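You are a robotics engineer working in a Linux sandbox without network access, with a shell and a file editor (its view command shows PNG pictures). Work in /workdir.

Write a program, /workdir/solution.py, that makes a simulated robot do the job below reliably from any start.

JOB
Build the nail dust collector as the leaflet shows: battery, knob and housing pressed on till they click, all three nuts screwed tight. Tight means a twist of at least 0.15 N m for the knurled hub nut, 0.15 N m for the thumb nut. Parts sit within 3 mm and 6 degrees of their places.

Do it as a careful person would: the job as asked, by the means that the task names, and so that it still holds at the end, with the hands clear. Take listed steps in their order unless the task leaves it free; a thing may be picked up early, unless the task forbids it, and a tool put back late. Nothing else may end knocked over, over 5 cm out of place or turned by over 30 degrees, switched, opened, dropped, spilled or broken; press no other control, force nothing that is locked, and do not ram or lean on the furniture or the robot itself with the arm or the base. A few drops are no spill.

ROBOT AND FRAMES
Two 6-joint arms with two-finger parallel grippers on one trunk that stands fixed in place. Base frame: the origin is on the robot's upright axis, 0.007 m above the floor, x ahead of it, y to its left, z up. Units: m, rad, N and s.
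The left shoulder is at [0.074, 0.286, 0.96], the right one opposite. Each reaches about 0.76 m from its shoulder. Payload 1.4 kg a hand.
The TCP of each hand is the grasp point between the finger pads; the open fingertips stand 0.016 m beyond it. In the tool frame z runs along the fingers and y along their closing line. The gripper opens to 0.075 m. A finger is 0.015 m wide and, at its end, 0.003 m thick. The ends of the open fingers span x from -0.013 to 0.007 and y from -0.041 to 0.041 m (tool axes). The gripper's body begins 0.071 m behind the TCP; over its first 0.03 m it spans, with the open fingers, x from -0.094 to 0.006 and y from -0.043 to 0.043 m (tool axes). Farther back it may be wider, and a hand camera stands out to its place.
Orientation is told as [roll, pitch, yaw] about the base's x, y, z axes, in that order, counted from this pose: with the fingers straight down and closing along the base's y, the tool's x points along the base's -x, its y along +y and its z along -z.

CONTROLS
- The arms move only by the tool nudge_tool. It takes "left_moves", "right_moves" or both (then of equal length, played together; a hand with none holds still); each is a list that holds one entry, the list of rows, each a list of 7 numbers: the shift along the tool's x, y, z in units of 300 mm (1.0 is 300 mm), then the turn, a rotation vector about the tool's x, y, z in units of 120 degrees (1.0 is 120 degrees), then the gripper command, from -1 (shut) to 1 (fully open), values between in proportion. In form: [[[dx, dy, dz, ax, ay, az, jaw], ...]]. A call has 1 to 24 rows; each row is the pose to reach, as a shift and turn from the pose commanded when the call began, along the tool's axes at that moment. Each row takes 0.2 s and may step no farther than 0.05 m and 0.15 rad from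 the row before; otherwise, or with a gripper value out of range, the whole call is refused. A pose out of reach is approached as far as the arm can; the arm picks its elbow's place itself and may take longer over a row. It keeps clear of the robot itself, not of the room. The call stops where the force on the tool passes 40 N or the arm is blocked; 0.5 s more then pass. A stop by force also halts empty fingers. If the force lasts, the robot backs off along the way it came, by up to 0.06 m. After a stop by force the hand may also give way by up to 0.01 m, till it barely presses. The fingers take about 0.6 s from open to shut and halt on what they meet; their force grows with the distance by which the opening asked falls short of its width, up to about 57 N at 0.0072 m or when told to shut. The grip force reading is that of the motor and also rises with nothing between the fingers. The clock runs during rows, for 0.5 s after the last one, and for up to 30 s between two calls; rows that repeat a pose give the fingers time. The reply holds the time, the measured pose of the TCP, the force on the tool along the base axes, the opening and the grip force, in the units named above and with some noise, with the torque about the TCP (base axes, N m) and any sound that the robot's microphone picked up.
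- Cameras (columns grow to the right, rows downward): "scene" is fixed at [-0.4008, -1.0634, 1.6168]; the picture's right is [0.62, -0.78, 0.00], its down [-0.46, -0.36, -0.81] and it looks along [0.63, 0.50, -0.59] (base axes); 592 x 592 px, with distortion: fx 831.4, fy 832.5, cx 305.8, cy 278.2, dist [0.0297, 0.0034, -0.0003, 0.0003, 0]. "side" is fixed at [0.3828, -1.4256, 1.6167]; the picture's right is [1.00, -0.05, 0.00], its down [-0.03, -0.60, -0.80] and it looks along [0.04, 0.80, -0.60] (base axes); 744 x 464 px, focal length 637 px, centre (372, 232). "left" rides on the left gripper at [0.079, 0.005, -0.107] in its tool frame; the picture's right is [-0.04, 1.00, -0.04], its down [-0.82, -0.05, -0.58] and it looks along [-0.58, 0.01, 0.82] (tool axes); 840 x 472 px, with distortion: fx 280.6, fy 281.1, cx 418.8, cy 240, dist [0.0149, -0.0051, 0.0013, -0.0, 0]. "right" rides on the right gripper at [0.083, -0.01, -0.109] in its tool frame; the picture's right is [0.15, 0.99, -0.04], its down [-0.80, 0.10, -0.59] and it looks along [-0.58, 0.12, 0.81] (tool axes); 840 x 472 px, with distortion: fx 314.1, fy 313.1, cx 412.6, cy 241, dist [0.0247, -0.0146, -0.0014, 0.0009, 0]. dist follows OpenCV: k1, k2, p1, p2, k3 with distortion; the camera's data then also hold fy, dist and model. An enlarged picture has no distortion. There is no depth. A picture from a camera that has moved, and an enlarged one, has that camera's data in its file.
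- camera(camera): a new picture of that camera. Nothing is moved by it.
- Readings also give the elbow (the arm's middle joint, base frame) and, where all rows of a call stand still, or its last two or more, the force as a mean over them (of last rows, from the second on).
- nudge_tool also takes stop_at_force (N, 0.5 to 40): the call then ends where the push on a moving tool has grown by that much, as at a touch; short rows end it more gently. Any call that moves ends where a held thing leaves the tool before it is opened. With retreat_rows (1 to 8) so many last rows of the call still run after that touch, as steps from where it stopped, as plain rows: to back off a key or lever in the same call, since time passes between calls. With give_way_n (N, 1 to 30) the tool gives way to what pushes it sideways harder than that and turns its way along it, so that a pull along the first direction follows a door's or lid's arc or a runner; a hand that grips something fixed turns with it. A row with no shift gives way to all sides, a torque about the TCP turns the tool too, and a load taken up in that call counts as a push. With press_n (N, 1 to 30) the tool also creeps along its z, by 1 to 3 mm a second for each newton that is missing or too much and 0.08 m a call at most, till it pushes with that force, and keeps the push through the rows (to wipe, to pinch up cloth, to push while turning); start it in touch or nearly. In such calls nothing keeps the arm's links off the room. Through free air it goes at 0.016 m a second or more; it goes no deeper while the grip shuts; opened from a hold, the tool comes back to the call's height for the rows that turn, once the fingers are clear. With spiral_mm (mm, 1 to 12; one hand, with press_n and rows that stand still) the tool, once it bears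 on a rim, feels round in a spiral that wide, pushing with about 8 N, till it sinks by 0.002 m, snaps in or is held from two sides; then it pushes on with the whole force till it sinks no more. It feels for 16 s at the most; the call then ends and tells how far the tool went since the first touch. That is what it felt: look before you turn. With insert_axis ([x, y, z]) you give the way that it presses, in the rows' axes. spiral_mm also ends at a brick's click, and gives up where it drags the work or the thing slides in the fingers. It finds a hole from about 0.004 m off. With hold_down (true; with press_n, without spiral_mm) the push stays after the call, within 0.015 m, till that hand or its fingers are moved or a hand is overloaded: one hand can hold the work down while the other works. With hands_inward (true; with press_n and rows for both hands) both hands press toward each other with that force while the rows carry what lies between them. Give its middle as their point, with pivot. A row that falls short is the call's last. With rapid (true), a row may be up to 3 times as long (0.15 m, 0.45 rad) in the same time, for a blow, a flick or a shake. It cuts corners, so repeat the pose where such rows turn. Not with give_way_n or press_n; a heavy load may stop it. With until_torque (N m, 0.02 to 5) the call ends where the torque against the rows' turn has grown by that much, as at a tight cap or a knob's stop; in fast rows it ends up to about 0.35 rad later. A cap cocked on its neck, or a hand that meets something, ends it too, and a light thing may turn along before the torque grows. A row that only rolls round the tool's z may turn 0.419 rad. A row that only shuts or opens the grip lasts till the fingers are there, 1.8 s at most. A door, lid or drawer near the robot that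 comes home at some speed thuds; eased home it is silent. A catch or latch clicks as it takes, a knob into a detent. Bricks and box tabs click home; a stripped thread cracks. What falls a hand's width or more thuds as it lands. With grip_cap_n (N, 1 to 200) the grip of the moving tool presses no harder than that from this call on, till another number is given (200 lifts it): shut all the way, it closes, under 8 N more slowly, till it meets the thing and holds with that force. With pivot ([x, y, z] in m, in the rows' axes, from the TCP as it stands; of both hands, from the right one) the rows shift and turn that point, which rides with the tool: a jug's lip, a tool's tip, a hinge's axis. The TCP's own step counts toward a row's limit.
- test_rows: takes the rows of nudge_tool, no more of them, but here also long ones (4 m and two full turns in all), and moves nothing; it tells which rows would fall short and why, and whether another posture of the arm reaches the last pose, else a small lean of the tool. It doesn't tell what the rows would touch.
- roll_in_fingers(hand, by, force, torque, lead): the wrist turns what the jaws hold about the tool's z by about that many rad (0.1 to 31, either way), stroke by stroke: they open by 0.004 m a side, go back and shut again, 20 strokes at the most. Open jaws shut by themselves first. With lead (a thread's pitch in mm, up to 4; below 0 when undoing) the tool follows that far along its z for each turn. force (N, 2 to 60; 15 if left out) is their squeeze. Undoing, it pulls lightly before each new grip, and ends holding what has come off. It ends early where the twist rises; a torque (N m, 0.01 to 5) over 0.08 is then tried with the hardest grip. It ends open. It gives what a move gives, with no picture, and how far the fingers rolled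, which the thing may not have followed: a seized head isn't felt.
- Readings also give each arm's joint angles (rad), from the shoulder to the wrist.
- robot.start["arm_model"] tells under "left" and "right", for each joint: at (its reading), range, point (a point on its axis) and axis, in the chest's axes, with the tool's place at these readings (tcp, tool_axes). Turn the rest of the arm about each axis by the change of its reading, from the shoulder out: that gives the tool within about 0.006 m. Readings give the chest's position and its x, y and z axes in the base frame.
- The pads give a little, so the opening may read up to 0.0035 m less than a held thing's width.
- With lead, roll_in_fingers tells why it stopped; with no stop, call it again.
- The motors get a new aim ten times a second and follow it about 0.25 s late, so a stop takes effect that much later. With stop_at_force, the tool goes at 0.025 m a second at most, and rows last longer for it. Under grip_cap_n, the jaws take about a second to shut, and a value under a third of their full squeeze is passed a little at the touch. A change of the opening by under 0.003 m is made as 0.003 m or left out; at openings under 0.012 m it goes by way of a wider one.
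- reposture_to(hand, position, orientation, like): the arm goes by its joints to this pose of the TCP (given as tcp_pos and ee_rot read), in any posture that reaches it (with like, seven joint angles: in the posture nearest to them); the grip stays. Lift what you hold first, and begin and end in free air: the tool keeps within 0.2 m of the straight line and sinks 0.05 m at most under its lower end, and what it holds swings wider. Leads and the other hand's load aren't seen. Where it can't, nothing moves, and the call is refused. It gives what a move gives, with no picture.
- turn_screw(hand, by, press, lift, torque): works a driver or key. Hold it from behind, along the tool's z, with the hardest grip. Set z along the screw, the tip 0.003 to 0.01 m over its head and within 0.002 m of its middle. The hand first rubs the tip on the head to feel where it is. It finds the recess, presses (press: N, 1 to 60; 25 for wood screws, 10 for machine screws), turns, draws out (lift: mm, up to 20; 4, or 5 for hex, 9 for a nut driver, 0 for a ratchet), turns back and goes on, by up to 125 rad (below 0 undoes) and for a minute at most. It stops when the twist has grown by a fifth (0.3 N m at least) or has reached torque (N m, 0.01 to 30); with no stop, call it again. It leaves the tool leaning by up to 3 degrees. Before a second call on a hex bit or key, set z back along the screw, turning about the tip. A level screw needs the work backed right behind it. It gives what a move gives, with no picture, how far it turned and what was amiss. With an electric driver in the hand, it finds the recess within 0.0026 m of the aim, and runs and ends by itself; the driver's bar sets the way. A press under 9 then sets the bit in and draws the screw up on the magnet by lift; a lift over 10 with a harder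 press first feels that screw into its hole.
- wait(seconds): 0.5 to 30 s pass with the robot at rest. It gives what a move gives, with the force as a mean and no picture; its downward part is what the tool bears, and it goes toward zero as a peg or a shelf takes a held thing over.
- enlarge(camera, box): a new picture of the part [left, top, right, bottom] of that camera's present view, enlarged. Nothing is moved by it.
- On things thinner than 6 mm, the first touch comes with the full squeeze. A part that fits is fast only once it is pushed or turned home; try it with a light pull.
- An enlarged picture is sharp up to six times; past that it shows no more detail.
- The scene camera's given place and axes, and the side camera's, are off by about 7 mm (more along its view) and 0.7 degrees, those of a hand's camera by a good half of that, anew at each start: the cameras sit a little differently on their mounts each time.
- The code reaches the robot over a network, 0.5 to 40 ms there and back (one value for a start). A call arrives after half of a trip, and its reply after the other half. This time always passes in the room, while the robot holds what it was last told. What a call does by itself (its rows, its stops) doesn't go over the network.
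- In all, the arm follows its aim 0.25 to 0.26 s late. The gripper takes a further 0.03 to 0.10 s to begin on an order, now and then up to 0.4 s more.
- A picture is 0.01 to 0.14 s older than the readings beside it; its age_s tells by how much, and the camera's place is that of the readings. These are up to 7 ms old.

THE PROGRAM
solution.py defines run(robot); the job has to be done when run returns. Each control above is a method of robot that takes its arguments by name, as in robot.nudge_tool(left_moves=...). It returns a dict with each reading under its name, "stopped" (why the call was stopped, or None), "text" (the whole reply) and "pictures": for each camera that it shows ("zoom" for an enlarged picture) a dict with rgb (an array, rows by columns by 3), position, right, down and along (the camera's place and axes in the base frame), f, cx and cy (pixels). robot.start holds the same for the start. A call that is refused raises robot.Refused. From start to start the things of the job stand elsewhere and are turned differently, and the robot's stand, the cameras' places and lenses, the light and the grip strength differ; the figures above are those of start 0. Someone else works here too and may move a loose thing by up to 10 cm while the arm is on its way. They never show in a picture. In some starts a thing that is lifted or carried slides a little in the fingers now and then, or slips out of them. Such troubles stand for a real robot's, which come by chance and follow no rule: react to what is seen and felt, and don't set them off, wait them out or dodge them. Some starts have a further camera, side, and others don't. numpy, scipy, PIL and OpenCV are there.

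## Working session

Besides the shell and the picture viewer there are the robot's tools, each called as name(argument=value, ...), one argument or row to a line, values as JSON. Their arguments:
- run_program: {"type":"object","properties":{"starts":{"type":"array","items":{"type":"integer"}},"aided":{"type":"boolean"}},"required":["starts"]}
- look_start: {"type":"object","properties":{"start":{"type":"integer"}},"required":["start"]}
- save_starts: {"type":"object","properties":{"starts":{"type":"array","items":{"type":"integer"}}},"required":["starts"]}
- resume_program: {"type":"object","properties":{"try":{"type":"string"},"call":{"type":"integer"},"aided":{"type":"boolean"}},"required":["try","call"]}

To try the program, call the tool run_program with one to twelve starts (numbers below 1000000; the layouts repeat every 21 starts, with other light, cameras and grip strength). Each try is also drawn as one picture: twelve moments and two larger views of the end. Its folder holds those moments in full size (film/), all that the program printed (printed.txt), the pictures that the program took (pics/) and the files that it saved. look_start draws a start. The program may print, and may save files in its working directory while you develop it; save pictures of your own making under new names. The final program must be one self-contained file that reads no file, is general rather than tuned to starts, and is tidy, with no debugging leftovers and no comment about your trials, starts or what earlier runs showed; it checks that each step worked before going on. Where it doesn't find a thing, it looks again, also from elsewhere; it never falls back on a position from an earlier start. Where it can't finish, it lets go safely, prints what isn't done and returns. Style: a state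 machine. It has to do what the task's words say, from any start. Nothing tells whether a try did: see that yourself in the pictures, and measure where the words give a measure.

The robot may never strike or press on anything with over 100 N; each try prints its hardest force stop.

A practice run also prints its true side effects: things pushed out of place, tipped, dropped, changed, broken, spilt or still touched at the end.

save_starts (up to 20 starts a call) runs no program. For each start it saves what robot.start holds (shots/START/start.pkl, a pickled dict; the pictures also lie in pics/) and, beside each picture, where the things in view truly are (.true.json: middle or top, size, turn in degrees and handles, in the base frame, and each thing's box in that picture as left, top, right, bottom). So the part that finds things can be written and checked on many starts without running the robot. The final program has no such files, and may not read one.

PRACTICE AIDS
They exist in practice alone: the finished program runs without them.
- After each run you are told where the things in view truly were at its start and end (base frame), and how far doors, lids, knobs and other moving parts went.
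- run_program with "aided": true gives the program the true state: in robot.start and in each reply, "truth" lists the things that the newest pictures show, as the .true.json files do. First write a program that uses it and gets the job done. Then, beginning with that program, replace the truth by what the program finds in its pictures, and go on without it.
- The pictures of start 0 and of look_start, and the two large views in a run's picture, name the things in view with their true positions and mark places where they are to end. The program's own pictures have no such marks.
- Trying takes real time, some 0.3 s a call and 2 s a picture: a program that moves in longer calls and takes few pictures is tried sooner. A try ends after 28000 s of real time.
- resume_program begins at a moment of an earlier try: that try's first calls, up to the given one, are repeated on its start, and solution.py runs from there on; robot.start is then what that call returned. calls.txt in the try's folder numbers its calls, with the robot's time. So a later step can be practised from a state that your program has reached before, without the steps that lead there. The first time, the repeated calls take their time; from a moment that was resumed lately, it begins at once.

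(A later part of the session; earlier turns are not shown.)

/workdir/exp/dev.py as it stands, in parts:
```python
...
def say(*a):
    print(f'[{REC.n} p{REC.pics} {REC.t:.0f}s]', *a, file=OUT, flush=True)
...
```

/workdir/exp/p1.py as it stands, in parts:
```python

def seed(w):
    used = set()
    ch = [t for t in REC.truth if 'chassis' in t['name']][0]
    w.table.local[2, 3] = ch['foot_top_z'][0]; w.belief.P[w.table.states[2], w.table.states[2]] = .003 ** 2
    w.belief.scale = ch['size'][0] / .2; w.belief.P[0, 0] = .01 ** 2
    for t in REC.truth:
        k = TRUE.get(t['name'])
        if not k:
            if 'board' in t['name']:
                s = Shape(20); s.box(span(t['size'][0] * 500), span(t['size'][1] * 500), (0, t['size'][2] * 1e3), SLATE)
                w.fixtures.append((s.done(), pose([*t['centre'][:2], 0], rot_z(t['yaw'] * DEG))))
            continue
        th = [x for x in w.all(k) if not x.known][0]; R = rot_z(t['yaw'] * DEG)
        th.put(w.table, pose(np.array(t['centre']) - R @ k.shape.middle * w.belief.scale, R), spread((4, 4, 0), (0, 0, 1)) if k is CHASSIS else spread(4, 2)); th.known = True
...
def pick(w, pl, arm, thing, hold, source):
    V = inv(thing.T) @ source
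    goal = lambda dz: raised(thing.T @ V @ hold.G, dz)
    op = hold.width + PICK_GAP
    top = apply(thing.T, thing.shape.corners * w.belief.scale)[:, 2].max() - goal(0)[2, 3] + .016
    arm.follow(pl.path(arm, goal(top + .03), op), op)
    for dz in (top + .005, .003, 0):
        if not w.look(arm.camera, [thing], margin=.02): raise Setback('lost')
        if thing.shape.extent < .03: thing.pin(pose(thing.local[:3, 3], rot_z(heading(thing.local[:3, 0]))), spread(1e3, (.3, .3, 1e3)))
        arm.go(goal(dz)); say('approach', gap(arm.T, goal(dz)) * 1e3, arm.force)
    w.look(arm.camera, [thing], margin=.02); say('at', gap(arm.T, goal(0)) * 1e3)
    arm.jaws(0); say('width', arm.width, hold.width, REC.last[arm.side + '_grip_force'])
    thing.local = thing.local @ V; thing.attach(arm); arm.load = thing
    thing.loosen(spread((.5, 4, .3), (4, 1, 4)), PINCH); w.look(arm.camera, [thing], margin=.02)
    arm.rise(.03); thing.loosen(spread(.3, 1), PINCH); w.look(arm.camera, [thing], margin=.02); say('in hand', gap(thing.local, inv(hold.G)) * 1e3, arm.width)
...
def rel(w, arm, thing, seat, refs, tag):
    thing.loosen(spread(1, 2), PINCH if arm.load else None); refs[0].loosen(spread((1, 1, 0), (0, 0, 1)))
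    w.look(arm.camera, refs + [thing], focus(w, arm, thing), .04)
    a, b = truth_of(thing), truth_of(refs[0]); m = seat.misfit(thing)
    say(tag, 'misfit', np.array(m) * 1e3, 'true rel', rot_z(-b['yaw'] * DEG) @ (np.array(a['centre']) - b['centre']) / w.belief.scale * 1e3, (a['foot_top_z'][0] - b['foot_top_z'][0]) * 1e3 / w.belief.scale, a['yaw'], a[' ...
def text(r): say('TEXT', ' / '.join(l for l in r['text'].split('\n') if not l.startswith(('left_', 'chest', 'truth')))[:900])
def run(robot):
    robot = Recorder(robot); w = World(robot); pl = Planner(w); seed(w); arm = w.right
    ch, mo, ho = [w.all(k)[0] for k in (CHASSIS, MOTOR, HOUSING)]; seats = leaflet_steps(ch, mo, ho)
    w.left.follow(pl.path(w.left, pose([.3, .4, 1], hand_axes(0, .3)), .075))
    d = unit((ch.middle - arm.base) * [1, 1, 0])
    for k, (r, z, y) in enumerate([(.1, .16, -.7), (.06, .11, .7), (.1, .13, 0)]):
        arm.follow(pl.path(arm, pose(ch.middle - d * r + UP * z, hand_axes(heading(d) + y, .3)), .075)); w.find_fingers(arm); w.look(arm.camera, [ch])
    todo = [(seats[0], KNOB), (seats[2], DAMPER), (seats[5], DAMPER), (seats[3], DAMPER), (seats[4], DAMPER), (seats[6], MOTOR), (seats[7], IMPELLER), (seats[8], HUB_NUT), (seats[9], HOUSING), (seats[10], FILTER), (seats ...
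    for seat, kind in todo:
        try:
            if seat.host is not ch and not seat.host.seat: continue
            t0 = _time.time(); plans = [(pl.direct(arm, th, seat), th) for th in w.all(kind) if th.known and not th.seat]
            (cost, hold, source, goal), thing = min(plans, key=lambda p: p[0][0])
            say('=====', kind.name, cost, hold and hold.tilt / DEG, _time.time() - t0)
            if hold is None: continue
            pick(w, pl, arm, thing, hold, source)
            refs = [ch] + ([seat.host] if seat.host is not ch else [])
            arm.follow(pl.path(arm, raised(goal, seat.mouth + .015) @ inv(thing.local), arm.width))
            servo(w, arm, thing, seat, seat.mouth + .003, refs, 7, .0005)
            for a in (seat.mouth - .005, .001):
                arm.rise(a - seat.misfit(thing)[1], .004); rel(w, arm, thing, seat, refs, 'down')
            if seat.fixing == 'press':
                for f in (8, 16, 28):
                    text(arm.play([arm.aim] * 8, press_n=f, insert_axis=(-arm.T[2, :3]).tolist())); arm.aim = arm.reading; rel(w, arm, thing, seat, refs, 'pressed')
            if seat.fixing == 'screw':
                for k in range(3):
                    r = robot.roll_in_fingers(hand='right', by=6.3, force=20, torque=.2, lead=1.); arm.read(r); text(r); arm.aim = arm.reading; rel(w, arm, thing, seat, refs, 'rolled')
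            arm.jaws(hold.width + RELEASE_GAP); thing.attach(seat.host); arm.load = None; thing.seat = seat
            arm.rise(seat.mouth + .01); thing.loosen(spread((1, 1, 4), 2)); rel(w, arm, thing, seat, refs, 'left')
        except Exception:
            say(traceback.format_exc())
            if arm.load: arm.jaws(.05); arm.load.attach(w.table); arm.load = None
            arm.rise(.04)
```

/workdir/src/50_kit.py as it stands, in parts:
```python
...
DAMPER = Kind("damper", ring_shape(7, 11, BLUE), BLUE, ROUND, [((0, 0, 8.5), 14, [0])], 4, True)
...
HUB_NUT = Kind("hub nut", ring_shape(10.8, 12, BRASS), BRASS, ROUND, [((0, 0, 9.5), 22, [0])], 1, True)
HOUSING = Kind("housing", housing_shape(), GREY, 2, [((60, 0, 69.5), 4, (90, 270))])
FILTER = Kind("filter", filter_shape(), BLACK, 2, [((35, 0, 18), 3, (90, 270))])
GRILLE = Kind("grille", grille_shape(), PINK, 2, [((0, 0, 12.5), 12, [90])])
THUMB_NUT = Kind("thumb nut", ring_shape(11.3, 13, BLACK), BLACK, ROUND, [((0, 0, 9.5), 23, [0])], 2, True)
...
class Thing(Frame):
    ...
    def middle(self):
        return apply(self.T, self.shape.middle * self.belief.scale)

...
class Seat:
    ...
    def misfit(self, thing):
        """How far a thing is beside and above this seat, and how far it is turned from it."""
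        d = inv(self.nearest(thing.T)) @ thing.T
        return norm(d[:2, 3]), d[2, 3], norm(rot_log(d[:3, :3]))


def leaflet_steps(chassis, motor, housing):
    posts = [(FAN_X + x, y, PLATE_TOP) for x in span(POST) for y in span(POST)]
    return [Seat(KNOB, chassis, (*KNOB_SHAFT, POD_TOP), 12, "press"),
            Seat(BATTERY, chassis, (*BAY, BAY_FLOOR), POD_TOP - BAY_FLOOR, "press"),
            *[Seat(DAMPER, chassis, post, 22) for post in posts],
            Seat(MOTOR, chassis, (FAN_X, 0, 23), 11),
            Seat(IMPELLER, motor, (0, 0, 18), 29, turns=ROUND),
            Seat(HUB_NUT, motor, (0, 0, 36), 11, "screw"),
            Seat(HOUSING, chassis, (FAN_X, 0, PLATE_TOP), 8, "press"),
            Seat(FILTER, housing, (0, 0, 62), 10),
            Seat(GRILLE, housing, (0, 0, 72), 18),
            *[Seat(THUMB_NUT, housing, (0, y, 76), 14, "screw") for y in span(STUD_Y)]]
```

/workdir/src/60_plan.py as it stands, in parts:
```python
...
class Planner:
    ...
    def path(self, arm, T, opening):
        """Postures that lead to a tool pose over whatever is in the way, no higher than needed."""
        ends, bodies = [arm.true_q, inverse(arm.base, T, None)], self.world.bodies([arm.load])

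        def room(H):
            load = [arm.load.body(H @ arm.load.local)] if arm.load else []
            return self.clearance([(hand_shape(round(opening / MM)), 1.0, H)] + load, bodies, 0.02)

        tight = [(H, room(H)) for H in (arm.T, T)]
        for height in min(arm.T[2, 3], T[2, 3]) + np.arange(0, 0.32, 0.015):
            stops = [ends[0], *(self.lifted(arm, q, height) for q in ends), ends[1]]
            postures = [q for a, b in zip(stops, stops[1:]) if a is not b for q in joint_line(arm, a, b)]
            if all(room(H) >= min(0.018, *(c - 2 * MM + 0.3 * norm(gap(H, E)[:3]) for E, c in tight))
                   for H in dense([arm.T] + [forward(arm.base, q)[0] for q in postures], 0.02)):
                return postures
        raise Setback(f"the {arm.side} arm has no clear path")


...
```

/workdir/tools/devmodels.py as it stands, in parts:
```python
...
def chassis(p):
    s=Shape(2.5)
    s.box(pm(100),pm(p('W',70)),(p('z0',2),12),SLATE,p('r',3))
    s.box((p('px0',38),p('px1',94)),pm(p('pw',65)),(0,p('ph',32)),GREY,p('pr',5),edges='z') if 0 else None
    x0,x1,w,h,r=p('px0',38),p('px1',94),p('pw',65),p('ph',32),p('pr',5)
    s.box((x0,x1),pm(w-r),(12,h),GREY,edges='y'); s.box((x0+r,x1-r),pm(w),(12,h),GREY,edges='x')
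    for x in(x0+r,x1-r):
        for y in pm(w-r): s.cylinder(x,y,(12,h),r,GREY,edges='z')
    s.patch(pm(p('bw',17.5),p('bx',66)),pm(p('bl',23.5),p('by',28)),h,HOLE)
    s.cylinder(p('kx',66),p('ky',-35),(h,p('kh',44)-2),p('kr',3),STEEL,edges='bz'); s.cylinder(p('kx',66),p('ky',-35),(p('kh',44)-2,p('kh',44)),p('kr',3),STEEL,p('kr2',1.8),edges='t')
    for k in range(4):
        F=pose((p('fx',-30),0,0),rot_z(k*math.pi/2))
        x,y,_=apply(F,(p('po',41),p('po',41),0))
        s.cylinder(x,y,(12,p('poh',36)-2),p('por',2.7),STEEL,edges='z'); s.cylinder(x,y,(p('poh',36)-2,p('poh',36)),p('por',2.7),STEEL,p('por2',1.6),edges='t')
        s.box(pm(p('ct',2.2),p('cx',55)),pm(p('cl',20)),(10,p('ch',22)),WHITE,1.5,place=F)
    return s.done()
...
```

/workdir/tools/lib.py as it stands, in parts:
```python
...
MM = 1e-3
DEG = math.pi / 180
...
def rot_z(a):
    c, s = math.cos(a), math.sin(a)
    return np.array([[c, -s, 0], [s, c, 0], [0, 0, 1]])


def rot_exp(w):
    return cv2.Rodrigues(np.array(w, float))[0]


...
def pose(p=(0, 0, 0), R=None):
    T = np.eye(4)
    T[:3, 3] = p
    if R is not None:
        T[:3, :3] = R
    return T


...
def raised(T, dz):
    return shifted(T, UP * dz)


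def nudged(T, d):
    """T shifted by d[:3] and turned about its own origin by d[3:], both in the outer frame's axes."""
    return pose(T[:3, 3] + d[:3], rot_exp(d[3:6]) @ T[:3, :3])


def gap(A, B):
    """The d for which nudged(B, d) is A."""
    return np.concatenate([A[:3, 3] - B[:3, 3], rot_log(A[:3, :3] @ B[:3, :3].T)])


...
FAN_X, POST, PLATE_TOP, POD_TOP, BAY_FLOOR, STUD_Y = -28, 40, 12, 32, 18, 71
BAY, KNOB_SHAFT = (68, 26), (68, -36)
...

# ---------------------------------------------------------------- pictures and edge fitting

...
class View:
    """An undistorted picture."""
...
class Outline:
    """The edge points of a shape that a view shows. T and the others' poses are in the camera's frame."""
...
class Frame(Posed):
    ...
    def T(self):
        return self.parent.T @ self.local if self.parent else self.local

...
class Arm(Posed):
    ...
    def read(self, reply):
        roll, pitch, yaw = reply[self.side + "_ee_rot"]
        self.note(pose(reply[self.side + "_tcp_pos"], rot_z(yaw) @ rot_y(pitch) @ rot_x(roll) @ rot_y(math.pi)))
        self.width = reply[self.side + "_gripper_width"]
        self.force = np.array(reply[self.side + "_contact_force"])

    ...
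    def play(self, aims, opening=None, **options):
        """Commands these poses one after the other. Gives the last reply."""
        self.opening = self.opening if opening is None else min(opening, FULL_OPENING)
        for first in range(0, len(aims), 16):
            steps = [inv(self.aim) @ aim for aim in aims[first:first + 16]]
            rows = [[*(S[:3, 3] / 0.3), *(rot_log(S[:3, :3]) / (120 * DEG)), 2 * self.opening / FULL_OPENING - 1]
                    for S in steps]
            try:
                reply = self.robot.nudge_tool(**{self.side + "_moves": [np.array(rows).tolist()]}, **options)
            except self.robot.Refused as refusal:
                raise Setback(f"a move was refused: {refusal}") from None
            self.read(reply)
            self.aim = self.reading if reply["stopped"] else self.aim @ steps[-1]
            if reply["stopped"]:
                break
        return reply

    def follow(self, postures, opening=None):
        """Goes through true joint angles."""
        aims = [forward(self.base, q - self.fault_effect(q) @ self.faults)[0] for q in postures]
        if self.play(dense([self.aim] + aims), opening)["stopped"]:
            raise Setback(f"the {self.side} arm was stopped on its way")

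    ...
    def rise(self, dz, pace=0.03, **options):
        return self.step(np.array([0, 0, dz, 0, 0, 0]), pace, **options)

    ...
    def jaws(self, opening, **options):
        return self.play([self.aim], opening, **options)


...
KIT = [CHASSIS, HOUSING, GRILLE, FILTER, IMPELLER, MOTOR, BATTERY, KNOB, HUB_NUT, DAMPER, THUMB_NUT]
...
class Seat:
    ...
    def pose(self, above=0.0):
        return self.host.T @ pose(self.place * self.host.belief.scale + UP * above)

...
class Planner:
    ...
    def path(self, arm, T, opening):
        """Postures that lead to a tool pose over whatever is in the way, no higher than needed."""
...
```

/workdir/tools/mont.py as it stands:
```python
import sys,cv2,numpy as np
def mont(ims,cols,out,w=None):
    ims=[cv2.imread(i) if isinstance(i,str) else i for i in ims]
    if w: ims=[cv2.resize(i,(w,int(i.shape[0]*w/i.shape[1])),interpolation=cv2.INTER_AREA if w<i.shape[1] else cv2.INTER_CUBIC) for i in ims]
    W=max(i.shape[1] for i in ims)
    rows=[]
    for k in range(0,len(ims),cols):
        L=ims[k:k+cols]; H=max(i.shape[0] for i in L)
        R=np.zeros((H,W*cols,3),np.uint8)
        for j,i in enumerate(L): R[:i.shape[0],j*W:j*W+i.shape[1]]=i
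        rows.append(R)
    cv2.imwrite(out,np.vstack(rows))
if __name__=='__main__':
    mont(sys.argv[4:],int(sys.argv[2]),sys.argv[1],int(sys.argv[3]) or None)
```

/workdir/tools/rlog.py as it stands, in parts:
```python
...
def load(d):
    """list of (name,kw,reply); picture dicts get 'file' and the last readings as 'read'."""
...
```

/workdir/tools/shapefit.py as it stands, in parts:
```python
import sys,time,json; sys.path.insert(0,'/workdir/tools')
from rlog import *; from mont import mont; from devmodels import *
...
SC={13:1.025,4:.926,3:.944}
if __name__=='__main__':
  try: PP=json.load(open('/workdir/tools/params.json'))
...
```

```bash
cd /workdir && f() { grep -v "CALL nudge_tool {} | None.*[]']}$\|CALL.*press_n\|TEXT" $1 | sed 's/{"right joints[^]]*]//'; }
f runs/009_start4/my.txt | grep "=====\|width\|misfit\|in hand" | cut -c1-170 | tail -19;  f runs/009_start4/my.txt | tail -22 | cut -c1-200; cd runs; python3 ../tools/mont.py /tmp/m.png 3 640 009_start12/pics/0{15,24,26,33,43,60,70,78,84}_*.png
```

```text
[47 p24 34s] pressed misfit [ 1.5 -1.1  4.2] true rel [ 68.9 -36.2  20.6] 33.61681438194095 38.0 1 ch [0.467, -0.175, 0.754] -81.0 F [ 2.3  0.3 27.3] lag [ 0.   0.4  0.1 
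[50 p25 36s] left misfit [ 0.5  2.3 16.1] true rel [ 68.9 -36.2  20.6] 34.68446875663728 38.0 0 ch [0.467, -0.175, 0.754] -81.0 F [ 3.8  1.6 -1.7] lag [ 0.4  0.8 16.3 -3.
[50 p25 36s] ===== damper 0.628331869308439 0.0 0.19974303245544434
[59 p29 44s] width 0.007 0.012916444047143445 58.6
[62 p31 44s] in hand [ 0.4 -1.   0.6 -6.3  8.4 -9.8] 0.007
[68 p34 49s] down misfit [ 0.3 18.6  2.5] true rel [-67.9 -40.8  18.4] 33.58607270971076 69.0 0 ch [0.467, -0.175, 0.754] -81.0 F [ 0.9 -1.8  2.8] lag [-2.4  1.7 12.8  2.
[70 p35 50s] down misfit [ 1.4 16.3  3.9] true rel [-67.8 -40.7  18.4] 33.54238740466807 69.0 0 ch [0.467, -0.175, 0.754] -81.0 F [ 0.2 -0.1 27.1] lag [ 0.3  3.1 -1.4 11.
[73 p36 53s] left misfit [3.2 0.4 8.5] true rel [-69.1 -49.2  -3.2] 9.728382463129677 65.0 90 ch [0.467, -0.175, 0.754] -81.0 F [ 0.2  0.  -2.4] lag [-0.4  1.5 17.4 -0.9 
[73 p36 53s] ===== damper 0.6984813944839564 7.0 0.14090204238891602
[82 p40 59s] width 0.0065 0.012951793422754185 59.1
[85 p42 60s] in hand [ 1.9  0.6  0.1  3.   6.  -0.4] 0.0065
[91 p45 65s] down misfit [ 0.6 18.6  1.3] true rel [13.2 41.7 18.4] 33.5073612472978 -59.0 3 ch [0.467, -0.175, 0.754] -81.0 F [3.6 1.5 7.9] lag [-1.7  0.2 11.4 -1.8  8.2
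[93 p46 67s] down misfit [ 1.4 16.9  2.5] true rel [13.  40.6 18.3] 33.45245873866906 -59.0 3 ch [0.467, -0.175, 0.754] -81.0 F [-2.1 -0.8 27.4] lag [-0.3  0.5 -2.7  0.5 
[96 p47 69s] left misfit [ 0.8 -1.3 13.7] true rel [20.7 48.  -3.2] 9.702575887241132 -171.0 90 ch [0.467, -0.175, 0.754] -81.0 F [0.2 0.2 0.4] lag [-1.6  1.  16.3  3.2  
[96 p47 69s] ===== damper 0.7687939089583478 7.0 0.08558988571166992
[105 p51 75s] width 0.007 0.012986242155105413 58.6
[108 p53 76s] in hand [ 0.4 -1.  -0.7  2.9  1.5 -2. ] 0.007
[116 p57 81s] down misfit [ 1.3 19.   1. ] true rel [-70.5  38.5  18.4] 33.517120290501595 -59.0 0 ch [0.467, -0.175, 0.754] -81.0 F [3.5 1.2 1.7] lag [-1.4 -0.4 14.8  4.
[118 p58 83s] down misfit [ 1.1 17.9  3.4] true rel [-70.5  38.5  18.4] 33.507505551854685 -59.0 0 ch [0.467, -0.175, 0.754] -81.0 F [-4.  -1.3 12.9] lag [-0.7 -1.3 11.6 
[114 p56 80s]     sight right damper NO 0.43 sh 0.42 su 1 [0. 0. 0. 0. 0. 0.] ('err', array([10.3,  6. , -5.8]), 0)
[114 p56 80s] servo [ 0.  -0.1 -0.4  1.   0.1 -0. ] [-1.7 -1.  -0.5]
[116 p57 81s]     sight right chassis ok 0.74 sh 0.15 su 1 [ 0.7 -0.6 -0.2  1.1  1.5  1.6] ('err', array([ 8.7,  6.5, -4.4]), 0)
[116 p57 81s]     sight right damper NO 0.42 sh 0.42 su 2 [0. 0. 0. 0. 0. 0.] ('err', array([ 9.6,  5.6, -6.6]), 0)
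[116 p57 81s] down misfit [ 1.3 19.   1. ] true rel [-70.5  38.5  18.4] 33.517120290501595 -59.0 0 ch [0.467, -0.175, 0.754] -81.0 F [3.5 1.2 1.7] lag [-1.4 -0.4 14.8  4.5  0.6 -5.2]
[118 p58 83s]     sight right chassis ok 0.74 sh 0.15 su 7 [ 1.3  0.4  0.5 -0.4  2.3  0. ] ('err', array([ 8.1,  6.6, -4.3]), 0)
[118 p58 83s]     sight right damper NO 0.39 sh 0.45 su 2 [0. 0. 0. 0. 0. 0.] ('err', array([ 9.5,  5.6, -7.6]), 0)
[118 p58 83s] down misfit [ 1.1 17.9  3.4] true rel [-70.5  38.5  18.4] 33.507505551854685 -59.0 0 ch [0.467, -0.175, 0.754] -81.0 F [-4.  -1.3 12.9] lag [-0.7 -1.3 11.6  6.4  0.  -4.9]
[120 p58 84s] Traceback (most recent call last):
  File "solution.py", line 1304, in run
    arm.rise(seat.mouth + .01); thing.loosen(spread((1, 1, 4), 2)); rel(w, arm, thing, seat, refs, 'left')
    ~~~~~~~~^^^^^^^^^^^^^^^^^^
  File "solution.py", line 871, in rise
    return self.step(np.array([0, 0, dz, 0, 0, 0]), pace, **options)
           ~~~~~~~~~^^^^^^^^^^^^^^^^^^^^^^^^^^^^^^^^^^^^^^^^^^^^^^^^
  File "solution.py", line 868, in step
    return self.play(dense([self.aim, nudged(self.aim, d)], pace), opening, **options)
           ~~~~~~~~~^^^^^^^^^^^^^^^^^^^^^^^^^^^^^^^^^^^^^^^^^^^^^^^^^^^^^^^^^^^^^^^^^^
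  File "solution.py", line 853, in play
    raise Setback(f"a move was refused: {refusal}") from None
<run_path>.Setback: a move was refused: -46.05286309864217 is not a number from -5 to 5
[ WARN:0@0.006] global loadsave.cpp:275 findDecoder imread_('009_start12/pics/015_*.png'): can't open/read file: check file path/integrity
[ WARN:0@0.006] global loadsave.cpp:275 findDecoder imread_('009_start12/pics/024_*.png'): can't open/read file: check file path/integrity
[ WARN:0@0.006] global loadsave.cpp:275 findDecoder imread_('009_start12/pics/026_*.png'): can't open/read file: check file path/integrity
[ WARN:0@0.006] global loadsave.cpp:275 findDecoder imread_('009_start12/pics/033_*.png'): can't open/read file: check file path/integrity
[ WARN:0@0.006] global loadsave.cpp:275 findDecoder imread_('009_start12/pics/043_*.png'): can't open/read file: check file path/integrity
[ WARN:0@0.006] global loadsave.cpp:275 findDecoder imread_('009_start12/pics/060_*.png'): can't open/read file: check file path/integrity
[ WARN:0@0.006] global loadsave.cpp:275 findDecoder imread_('009_start12/pics/070_*.png'): can't open/read file: check file path/integrity
[ WARN:0@0.006] global loadsave.cpp:275 findDecoder imread_('009_start12/pics/078_*.png'): can't open/read file: check file path/integrity
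[ WARN:0@0.006] global loadsave.cpp:275 findDecoder imread_('009_start12/pics/084_*.png'): can't open/read file: check file path/integrity
Traceback (most recent call last):
  File "/workdir/runs/../tools/mont.py", line 14, in <module>
    mont(sys.argv[4:],int(sys.argv[2]),sys.argv[1],int(sys.argv[3]) or None)
    ~~~~^^^^^^^^^^^^^^^^^^^^^^^^^^^^^^^^^^^^^^^^^^^^^^^^^^^^^^^^^^^^^^^^^^^^
  File "/workdir/runs/../tools/mont.py", line 4, in mont
    if w: ims=[cv2.resize(i,(w,int(i.shape[0]*w/i.shape[1])),interpolation=cv2.INTER_AREA if w<i.shape[1] else cv2.INTER_CUBIC) for i in ims]
                                   ^^^^^^^
AttributeError: 'NoneType' object has no attribute 'shape'
```

View /tmp/m.png

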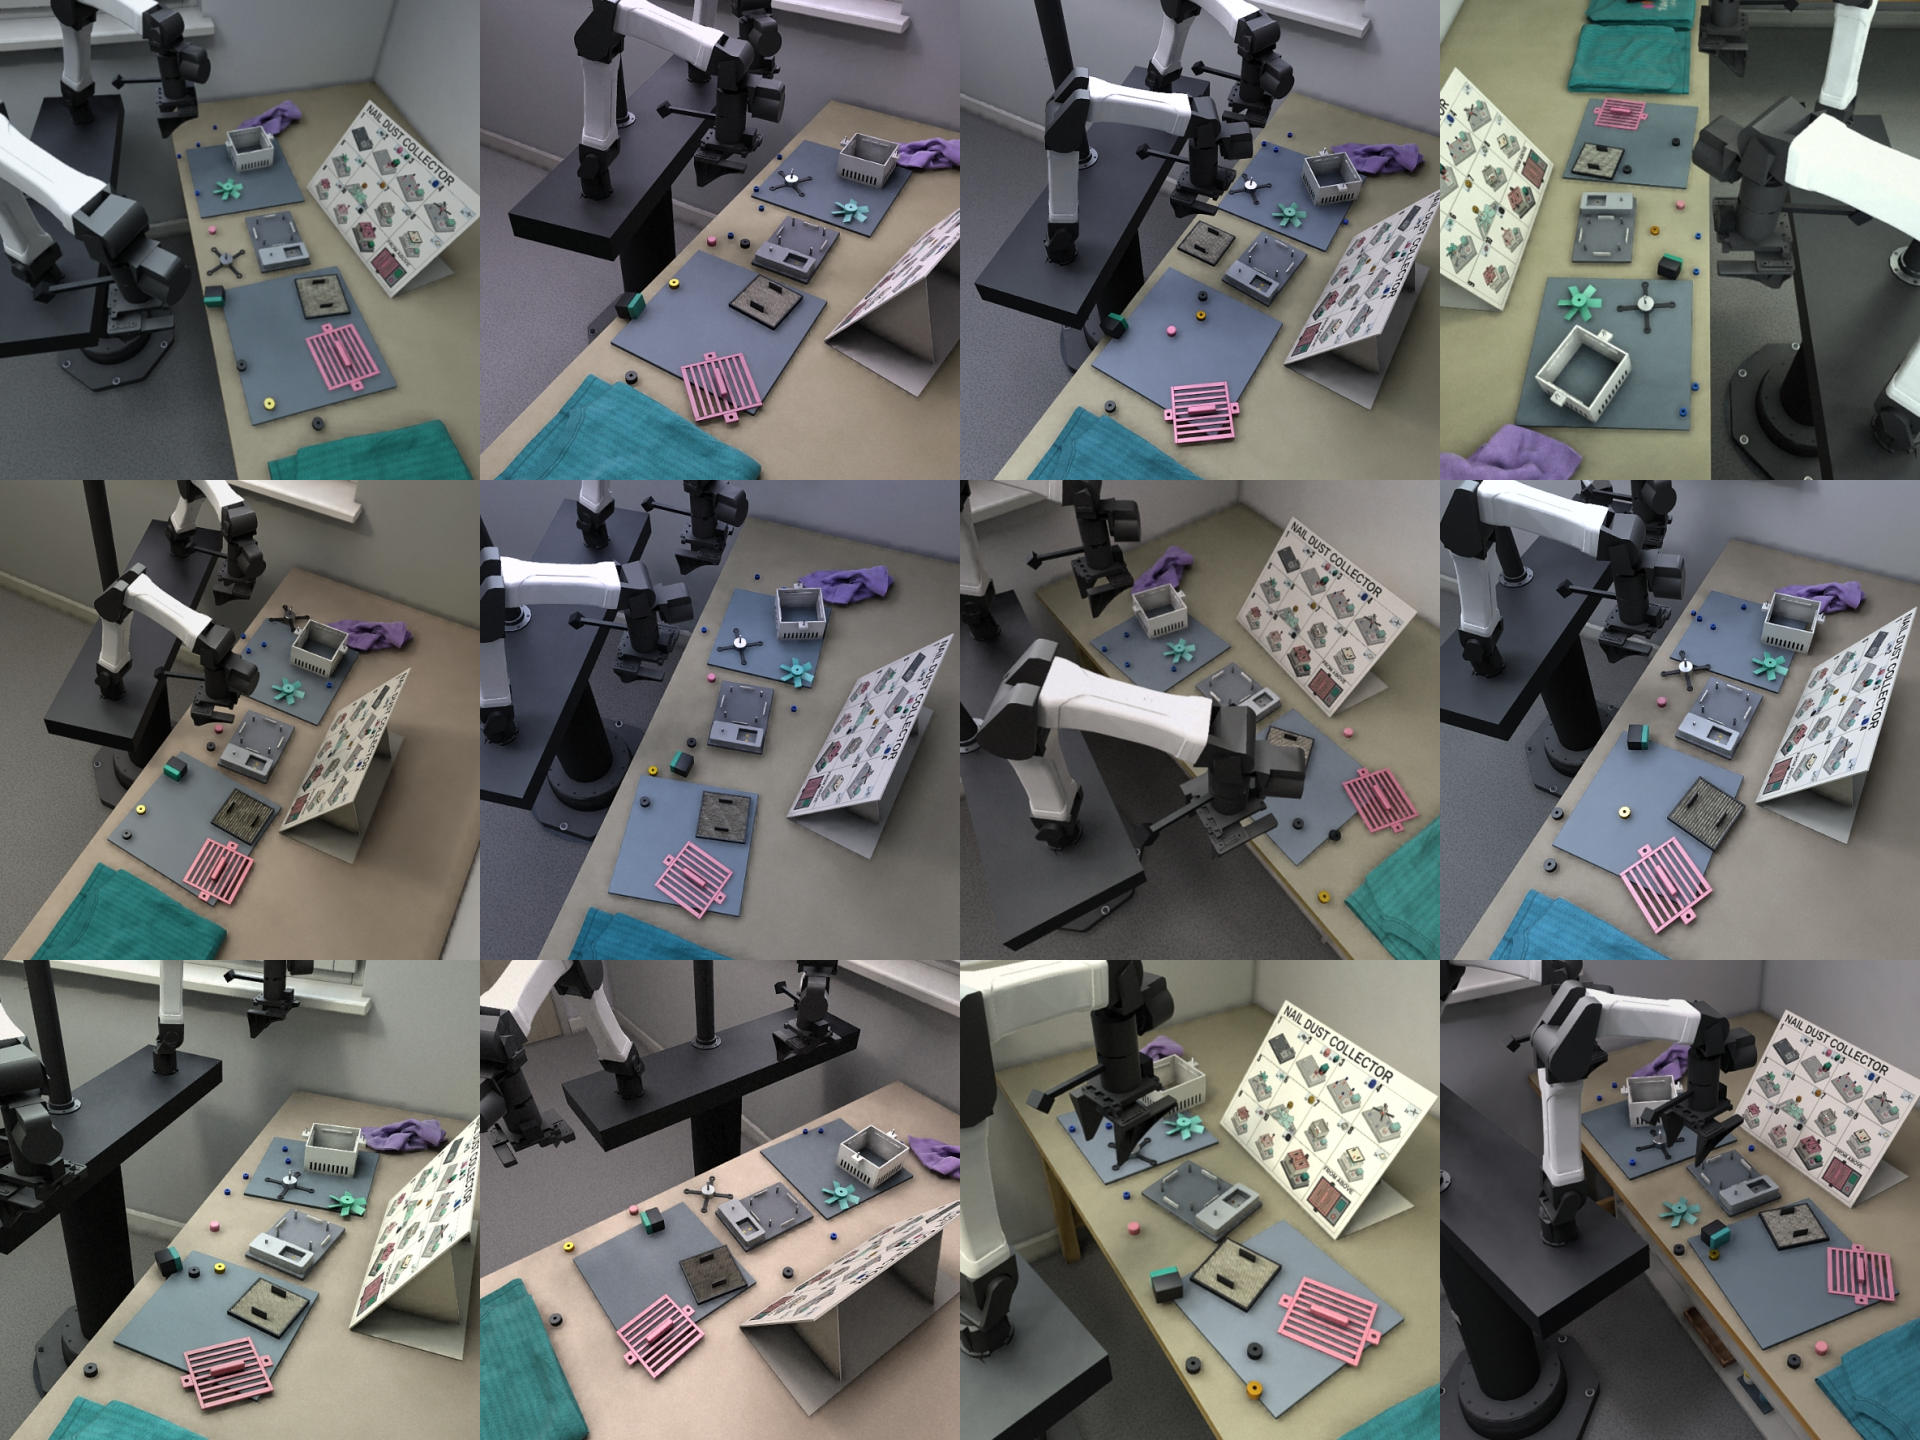

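```bash
cd /workdir && python3 - <<'E'
s=open('src/00_geometry.py').read()
s=s.replace("    return pose(T[:3, 3] + d[:3], rot_exp(d[3:6]) @ T[:3, :3])","    R = rot_exp(d[3:6]) @ T[:3, :3]\n    return pose(T[:3, 3] + d[:3], 1.5 * R - 0.5 * R @ R.T @ R)")
open('src/00_geometry.py','w').write(s)
s=open('src/45_motion.py').read()
s=s.replace("else self.aim @ steps[-1]","else aims[first + len(steps) - 1]")
open('src/45_motion.py','w').write(s)
E
cat > tools/show.py <<'E'
"""show.py run cols width pic... ; pic numbers are the p-numbers of my.txt; suffix r = raw"""
import sys; sys.path.insert(0,'/workdir/tools')
from lib import *; import rlog,pickle,os; from mont import mont
def pics(d):
    L=rlog.load(d); return [None]+[p for _,_,r in L[1:] for p in r['pictures'].values()]
def fits(d):
    F=[];f=open(f'/workdir/runs/{d}/fits.pkl','rb')
    while 1:
        try:F.append(pickle.load(f))
        except Exception:return F
def view(p,gain=1.):
    p=dict(p); p['rgb']=cv2.imread(p['file'])[...,::-1]; return View(p,gain)
KIND={k.name:k for k in KIT}
def overlay(im,v,shape,sc,T,col,others=()):
    for u in Outline(v,shape,sc,T,others,500 if shape.extent>.03 else 70).uv: cv2.circle(im,tuple((u*16).astype(int).tolist()),14,col,-1,cv2.LINE_AA,4)
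if __name__=='__main__':
    if os.path.exists('/tmp/m.png'): os.remove('/tmp/m.png')
    d=sys.argv[1]; P=pics(d); F=fits(d); ims=[]
    for a in sys.argv[4:]:
        if '_' in a: d=a; P=pics(d); F=fits(d); continue
        n=int(a.rstrip('r')); v=view(P[n]); im=cv2.imread(P[n]['file'])
        for k,name,sc,T,score,ok,*_ in F:
            if k==n and a[-1]!='r': overlay(im,v,KIND[name].shape,sc,T,(0,255,255) if ok else (0,0,255))
        cv2.putText(im,a,(5,25),0,.8,(0,0,255),2); ims.append(im)
    mont(ims,int(sys.argv[2]),'/tmp/m.png',int(sys.argv[3]))
E
./b; python3 tools/show.py 009_start12 3 560 14 21 26r 34r 66 84 95 110 009_start4 16
```

```text
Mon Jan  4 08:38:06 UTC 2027
```

View /tmp/m.png

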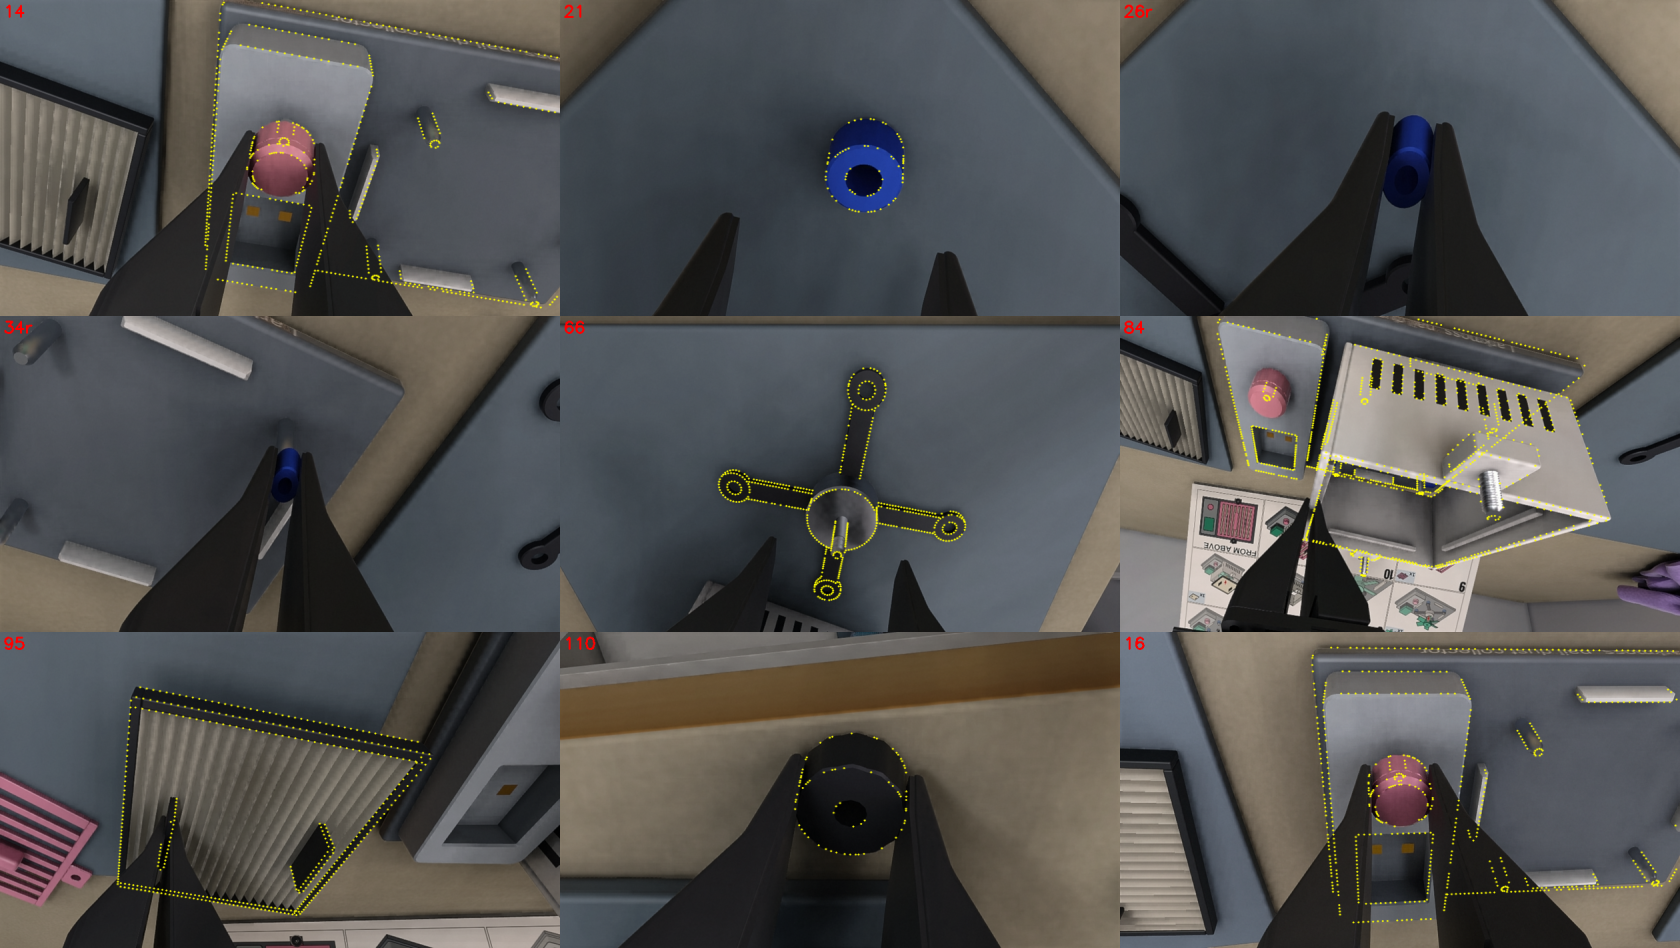

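```bash
cd /workdir && python3 - <<'E'
s=open('src/50_kit.py').read()
s=s.replace("[((60, 0, 69.5), 4, (90, 270))]","[((60, y, 69.5), 4, (90, 270)) for y in (0, -30, 30)]\n               + [((x, 60, 69.5), 4, (0, 180)) for x in (-32, 32)]")
s=s.replace("[((35, 0, 18), 3, (90, 270))]","[((35, 0, 18), 3, (90, 270)), ((35, 0, 18), 32, (0, 180))]")
s=s.replace("[((0, 0, 12.5), 12, [90])]","[((0, 0, 12.5), 12, [90]), ((0, 0, 12.5), 60, [0])]")
s=s.replace('(*KNOB_SHAFT, POD_TOP), 12','(*KNOB_SHAFT, 34), 10')
open('src/50_kit.py','w').write(s)
s=open('exp/p1.py').read()
s=s.replace("    arm.jaws(0); say('width'","""    if thing.kind is DAMPER:
        for cap in ([1, 2, 3, 5, 8, 2] if not CAPS else [CAPS[-1]]):
            arm.jaws(0, grip_cap_n=cap); say('cap', cap, arm.width, REC.last[arm.side + '_grip_force']); arm.jaws(0); say('cap', cap, arm.width)
        CAPS.append(3 if len(CAPS) % 2 else 1.5)
    else: arm.jaws(0, grip_cap_n=200)
    say('width'""")
s=s.replace("def seed(w):","CAPS = []\ndef seed(w):")
s=s.replace("    for seat, kind in todo:","""    key = round(ch.middle[1], 2); mode = {-0.17: 'A', -0.18: 'A', -0.33: 'B', -0.25: 'A', -.26: 'A', -0.21: 'C', -.2: 'C'}[round(truth0['centre'][1], 2)]
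    todo = {'A': todo[1:8], 'B': todo[8:12], 'C': [todo[8], todo[10], todo[11]]}[mode]
    for seat, kind in todo:""")
s=s.replace("seed(w); arm = w.right","seed(w); arm = w.right; truth0 = REC.truth[0]")
s=s.replace("arm.follow(pl.path(arm, raised(goal, seat.mouth + .015)","say('carry'); arm.follow(pl.path(arm, raised(goal, seat.mouth + .02)")
s=s.replace("""                    text(arm.play([arm.aim] * 8, press_n=f, insert_axis=(-arm.T[2, :3]).tolist())); arm.aim = arm.reading; rel(w, arm, thing, seat, refs, 'pressed')
""","""                    r = arm.play([arm.aim] * 8, press_n=f, insert_axis=(-arm.T[2, :3]).tolist()); arm.aim = arm.reading; rel(w, arm, thing, seat, refs, 'pressed')
                    if r.get('heard'): break
                for k in range(8):
                    arm.rise(.003); say('ease', arm.force, gap(arm.aim, arm.reading) * 1e3)
                    if arm.force[2] < 3: break
""")
s=s.replace("for f in (8, 16, 28)","for f in (10, 18, 28)")
s=s.replace("""for a in (seat.mouth - .005, .001):
                arm.rise(a - seat.misfit(thing)[1], .004);""","""for a in (seat.mouth - .005, .001):
                if arm.force[2] > 4: break
                arm.rise(a - seat.misfit(thing)[1], .002, stop_at_force=5);""")
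s=s.replace("for k in range(3):\n                    r = robot.roll_in_fingers(hand='right', by=6.3, force=20, torque=.2, lead=1.); arm.read(r); text(r);","for k in range(4):\n                    r = robot.roll_in_fingers(hand='right', by=6.3, force=20, torque=.2, lead=1.); arm.read(r); text(r);")
s=s.replace("rel(w, arm, thing, seat, refs, 'rolled')\n","rel(w, arm, thing, seat, refs, 'rolled')\n                    if r['stopped']: break\n")
s=s.replace("say(tag, 'misfit', np.array(m) * 1e3, 'true rel', rot_z(-b['yaw'] * DEG) @ (np.array(a['centre']) - b['centre']) / w.belief.scale * 1e3, (a['foot_top_z'][0] - b['foot_top_z'][0]) * 1e3 / w.belief.scale,","say(tag, 'misfit', np.array(m) * 1e3, 'true rel', rot_z(-b['yaw'] * DEG) @ (np.array(a['centre']) - b['centre']) / w.belief.scale * 1e3, round((a['foot_top_z'][0] - b['foot_top_z'][0]) * 1e3 / w.belief.scale, 1),")
s=s.replace("m = seat.misfit(thing)\n","m = seat.misfit(thing)\n    if not a or not b: return say(tag, 'misfit', np.array(m) * 1e3)\n")
open('exp/p1.py','w').write(s)
s=open('src/60_plan.py').read()
s=s.replace("min(0.018, *(c - 2 * MM + 0.3 * norm","min(0.016, *(c - 4 * MM + 0.2 * norm")
open('src/60_plan.py','w').write(s)
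E
./b exp/dev.py exp/p1.py
```

```text
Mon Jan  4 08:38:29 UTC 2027
```

run_program(
  starts=[4,12,13,19],
  aided=true,
)

```text
start 4: the program ran to its end; ended at 213 s after 207 calls; force stops 0; side effects: none; picture: runs/010_start4/film.png
truly, at the start (base frame, m): collector chassis middle [0.467, -0.175, 0.754], turned -81.0 degrees; fan damper middle [0.348, -0.048, 0.748], turned -39.0 degrees; fan damper middle [0.272, 0.083, 0.748], turned -9.0 degrees; fan damper middle [0.321, 0.248, 0.739], turned 123.0 degrees; fan damper middle [0.28, -0.001, 0.748], turned 99.0 degrees; fan motor middle [0.305, -0.166, 0.756], turned -120.0 degrees; impeller middle [0.502, 0.01, 0.751], turned 10.0 degrees; pleated filter middle [0.524, -0.373, 0.754], turned 6.0 degrees; top grille middle [0.567, -0.52, 0.751], turned -70.0 degrees; battery pack middle [0.439, -0.394, 0.758], turned -72.0 degrees; speed knob middle [0.295, -0.464, 0.741], turned -3.0 degrees; knurled hub nut middle [0.363, -0.294, 0.74], turned 122.0 degrees; fan housing middle [0.508, 0.148, 0.784], turned 25.0 degrees; thumb nut middle [0.397, -0.666, 0.74], turned 132.0 degrees; thumb nut middle [0.528, -0.652, 0.74], turned 153.0 degrees; fan board middle [0.408, 0.078, 0.738], turned -82.0 degrees
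truly, at the end (base frame, m): collector chassis middle [0.467, -0.175, 0.754], turned -81.0 degrees; fan damper middle [0.489, -0.109, 0.766], turned -55.0 degrees; fan damper middle [0.497, -0.174, 0.751], turned -91.0 degrees; fan damper middle [0.432, -0.192, 0.75], turned 89.0 degrees; fan damper middle [0.419, -0.111, 0.751], turned 23.0 degrees; fan motor middle [0.459, -0.156, 0.777], turned 178.0 degrees; impeller middle [0.501, 0.009, 0.751], turned 14.0 degrees; pleated filter middle [0.524, -0.373, 0.754], turned 6.0 degrees; top grille middle [0.567, -0.52, 0.751], turned -70.0 degrees; battery pack middle [0.439, -0.394, 0.758], turned -72.0 degrees; speed knob middle [0.295, -0.464, 0.741], turned -3.0 degrees; knurled hub nut middle [0.463, -0.154, 0.798], turned -121.0 degrees; fan housing middle [0.508, 0.148, 0.784], turned 25.0 degrees; thumb nut middle [0.397, -0.666, 0.74], turned 132.0 degrees; thumb nut middle [0.528, -0.652, 0.74], turned 153.0 degrees; fan board middle [0.408, 0.078, 0.738], turned -82.0 degrees

start 12: the program ran to its end; ended at 213 s after 147 calls; force stops 0; side effects: none; picture: runs/010_start12/film.png
truly, at the start (base frame, m): collector chassis middle [0.506, -0.332, 0.764], turned -105.0 degrees; fan damper middle [0.578, 0.182, 0.748], turned 89.0 degrees; fan damper middle [0.38, -0.126, 0.756], turned 159.0 degrees; fan damper middle [0.505, 0.16, 0.748], turned 68.0 degrees; fan damper middle [0.635, -0.277, 0.748], turned 76.0 degrees; fan motor middle [0.48, -0.114, 0.774], turned -68.0 degrees; impeller middle [0.347, -0.322, 0.751], turned 152.0 degrees; pleated filter middle [0.485, -0.526, 0.763], turned -118.0 degrees; top grille middle [0.476, -0.698, 0.759], turned -53.0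 degrees; battery pack middle [0.338, -0.439, 0.767], turned 86.0 degrees; speed knob middle [0.281, -0.753, 0.75], turned 86.0 degrees; knurled hub nut middle [0.302, -0.471, 0.756], turned -58.0 degrees; fan housing middle [0.561, 0.004, 0.795], turned -126.0 degrees; thumb nut middle [0.266, -0.406, 0.749], turned 59.0 degrees; thumb nut middle [0.225, -0.736, 0.749], turned -97.0 degrees; filter board middle [0.397, -0.586, 0.746], turned -108.0 degrees
truly, at the end (base frame, m): collector chassis middle [0.506, -0.332, 0.764], turned -105.0 degrees; fan damper middle [0.38, -0.126, 0.756], turned 159.0 degrees; fan damper middle [0.635, -0.277, 0.748], turned 76.0 degrees; fan motor middle [0.48, -0.114, 0.774], turned -68.0 degrees; impeller middle [0.347, -0.322, 0.751], turned 152.0 degrees; pleated filter middle [0.523, -0.308, 0.833], turned -104.0 degrees; top grille middle [0.524, -0.308, 0.84], turned 76.0 degrees; battery pack middle [0.338, -0.439, 0.767], turned 88.0 degrees; speed knob middle [0.281, -0.753, 0.75], turned 86.0 degrees; knurled hub nut middle [0.302, -0.471, 0.756], turned -58.0 degrees; fan housing middle [0.52, -0.307, 0.803], turned -104.0 degrees; thumb nut middle [0.266, -0.406, 0.749], turned 59.0 degrees; thumb nut middle [0.592, -0.325, 0.842], turned 83.0 degrees; dust collector leaflet middle [0.755, -0.379, 0.875], turned -99.0 degrees; fan board middle [0.522, -0.048, 0.746], turned -103.0 degrees; filter board middle [0.397, -0.586, 0.746], turned -108.0 degrees

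start 13: the program ran to its end; ended at 25 s after 30 calls; force stops 0; side effects: none; picture: runs/010_start13/film.png
truly, at the start (base frame, m): collector chassis middle [0.508, -0.253, 0.755], turned -107.0 degrees; fan damper middle [0.368, 0.06, 0.738], turned 116.0 degrees; fan damper middle [0.342, -0.009, 0.738], turned -50.0 degrees; fan damper middle [0.35, -0.184, 0.738], turned 46.0 degrees; fan damper middle [0.35, -0.224, 0.738], turned 171.0 degrees; fan motor middle [0.491, -0.029, 0.765], turned -114.0 degrees; impeller middle [0.605, -0.054, 0.75], turned 140.0 degrees; pleated filter middle [0.465, -0.452, 0.754], turned 92.0 degrees; top grille middle [0.517, -0.614, 0.75], turned 58.0 degrees; battery pack middle [0.37, -0.449, 0.758], turned -41.0 degrees; speed knob middle [0.293, -0.494, 0.749], turned -56.0 degrees; knurled hub nut middle [0.259, -0.508, 0.739], turned -141.0 degrees; fan housing middle [0.6, 0.081, 0.787], turned 77.0 degrees; thumb nut middle [0.381, -0.251, 0.739], turned 160.0 degrees; thumb nut middle [0.313, -0.578, 0.748], turned 22.0 degrees; filter board middle [0.425, -0.535, 0.737], turned -89.0 degrees
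truly, at the end (base frame, m): collector chassis middle [0.508, -0.253, 0.755], turned -107.0 degrees; fan damper middle [0.368, 0.06, 0.738], turned 116.0 degrees; fan damper middle [0.342, -0.009, 0.738], turned -50.0 degrees; fan damper middle [0.35, -0.184, 0.738], turned 46.0 degrees; fan damper middle [0.35, -0.224, 0.738], turned 171.0 degrees; fan motor middle [0.491, -0.029, 0.765], turned -114.0 degrees; impeller middle [0.605, -0.054, 0.75], turned 140.0 degrees; pleated filter middle [0.465, -0.452, 0.754], turned 92.0 degrees; top grille middle [0.517, -0.614, 0.75], turned 58.0 degrees; battery pack middle [0.37, -0.449, 0.758], turned -41.0 degrees; speed knob middle [0.293, -0.494, 0.749], turned -56.0 degrees; knurled hub nut middle [0.259, -0.508, 0.739], turned -141.0 degrees; fan housing middle [0.6, 0.081, 0.787], turned 77.0 degrees; thumb nut middle [0.381, -0.251, 0.739], turned 160.0 degrees; thumb nut middle [0.313, -0.578, 0.748], turned 22.0 degrees; fan board middle [0.549, 0.042, 0.737], turned -99.0 degrees

start 19: the program ran to its end; ended at 145 s after 128 calls; force stops 0; side effects: none; picture: runs/010_start19/film.png
truly, at the start (base frame, m): collector chassis middle [0.507, -0.207, 0.752], turned -93.0 degrees; fan damper middle [0.34, 0.068, 0.744], turned -16.0 degrees; fan damper middle [0.362, 0.105, 0.744], turned 15.0 degrees; fan damper middle [0.644, -0.12, 0.736], turned 107.0 degrees; fan damper middle [0.52, 0.247, 0.736], turned -138.0 degrees; fan motor middle [0.374, -0.274, 0.753], turned -179.0 degrees; impeller middle [0.566, -0.024, 0.747], turned 89.0 degrees; pleated filter middle [0.575, -0.395, 0.751], turned 169.0 degrees; top grille middle [0.626, -0.546, 0.747], turned -172.0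 degrees; battery pack middle [0.39, -0.432, 0.755], turned 84.0 degrees; speed knob middle [0.323, -0.447, 0.739], turned -74.0 degrees; knurled hub nut middle [0.338, -0.609, 0.737], turned 118.0 degrees; fan housing middle [0.532, 0.109, 0.781], turned -176.0 degrees; thumb nut middle [0.659, -0.265, 0.737], turned -177.0 degrees; thumb nut middle [0.486, -0.693, 0.737], turned 93.0 degrees; fan board middle [0.472, 0.05, 0.735], turned -94.0 degrees
truly, at the end (base frame, m): collector chassis middle [0.507, -0.207, 0.752], turned -93.0 degrees; fan damper middle [0.34, 0.068, 0.744], turned -16.0 degrees; fan damper middle [0.362, 0.105, 0.744], turned 15.0 degrees; fan damper middle [0.644, -0.12, 0.736], turned 107.0 degrees; fan damper middle [0.52, 0.247, 0.736], turned -138.0 degrees; fan motor middle [0.374, -0.274, 0.753], turned -179.0 degrees; impeller middle [0.566, -0.024, 0.747], turned 89.0 degrees; pleated filter middle [0.575, -0.395, 0.751], turned 169.0 degrees; top grille middle [0.509, -0.181, 0.822], turned -94.0 degrees; battery pack middle [0.39, -0.432, 0.755], turned 86.0 degrees; speed knob middle [0.323, -0.447, 0.739], turned -74.0 degrees; knurled hub nut middle [0.338, -0.609, 0.737], turned 118.0 degrees; fan housing middle [0.508, -0.181, 0.786], turned -94.0 degrees; thumb nut middle [0.659, -0.265, 0.737], turned -177.0 degrees; thumb nut middle [0.442, -0.177, 0.829], turned 32.0 degrees; fan board middle [0.472, 0.05, 0.735], turned -94.0 degrees
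```

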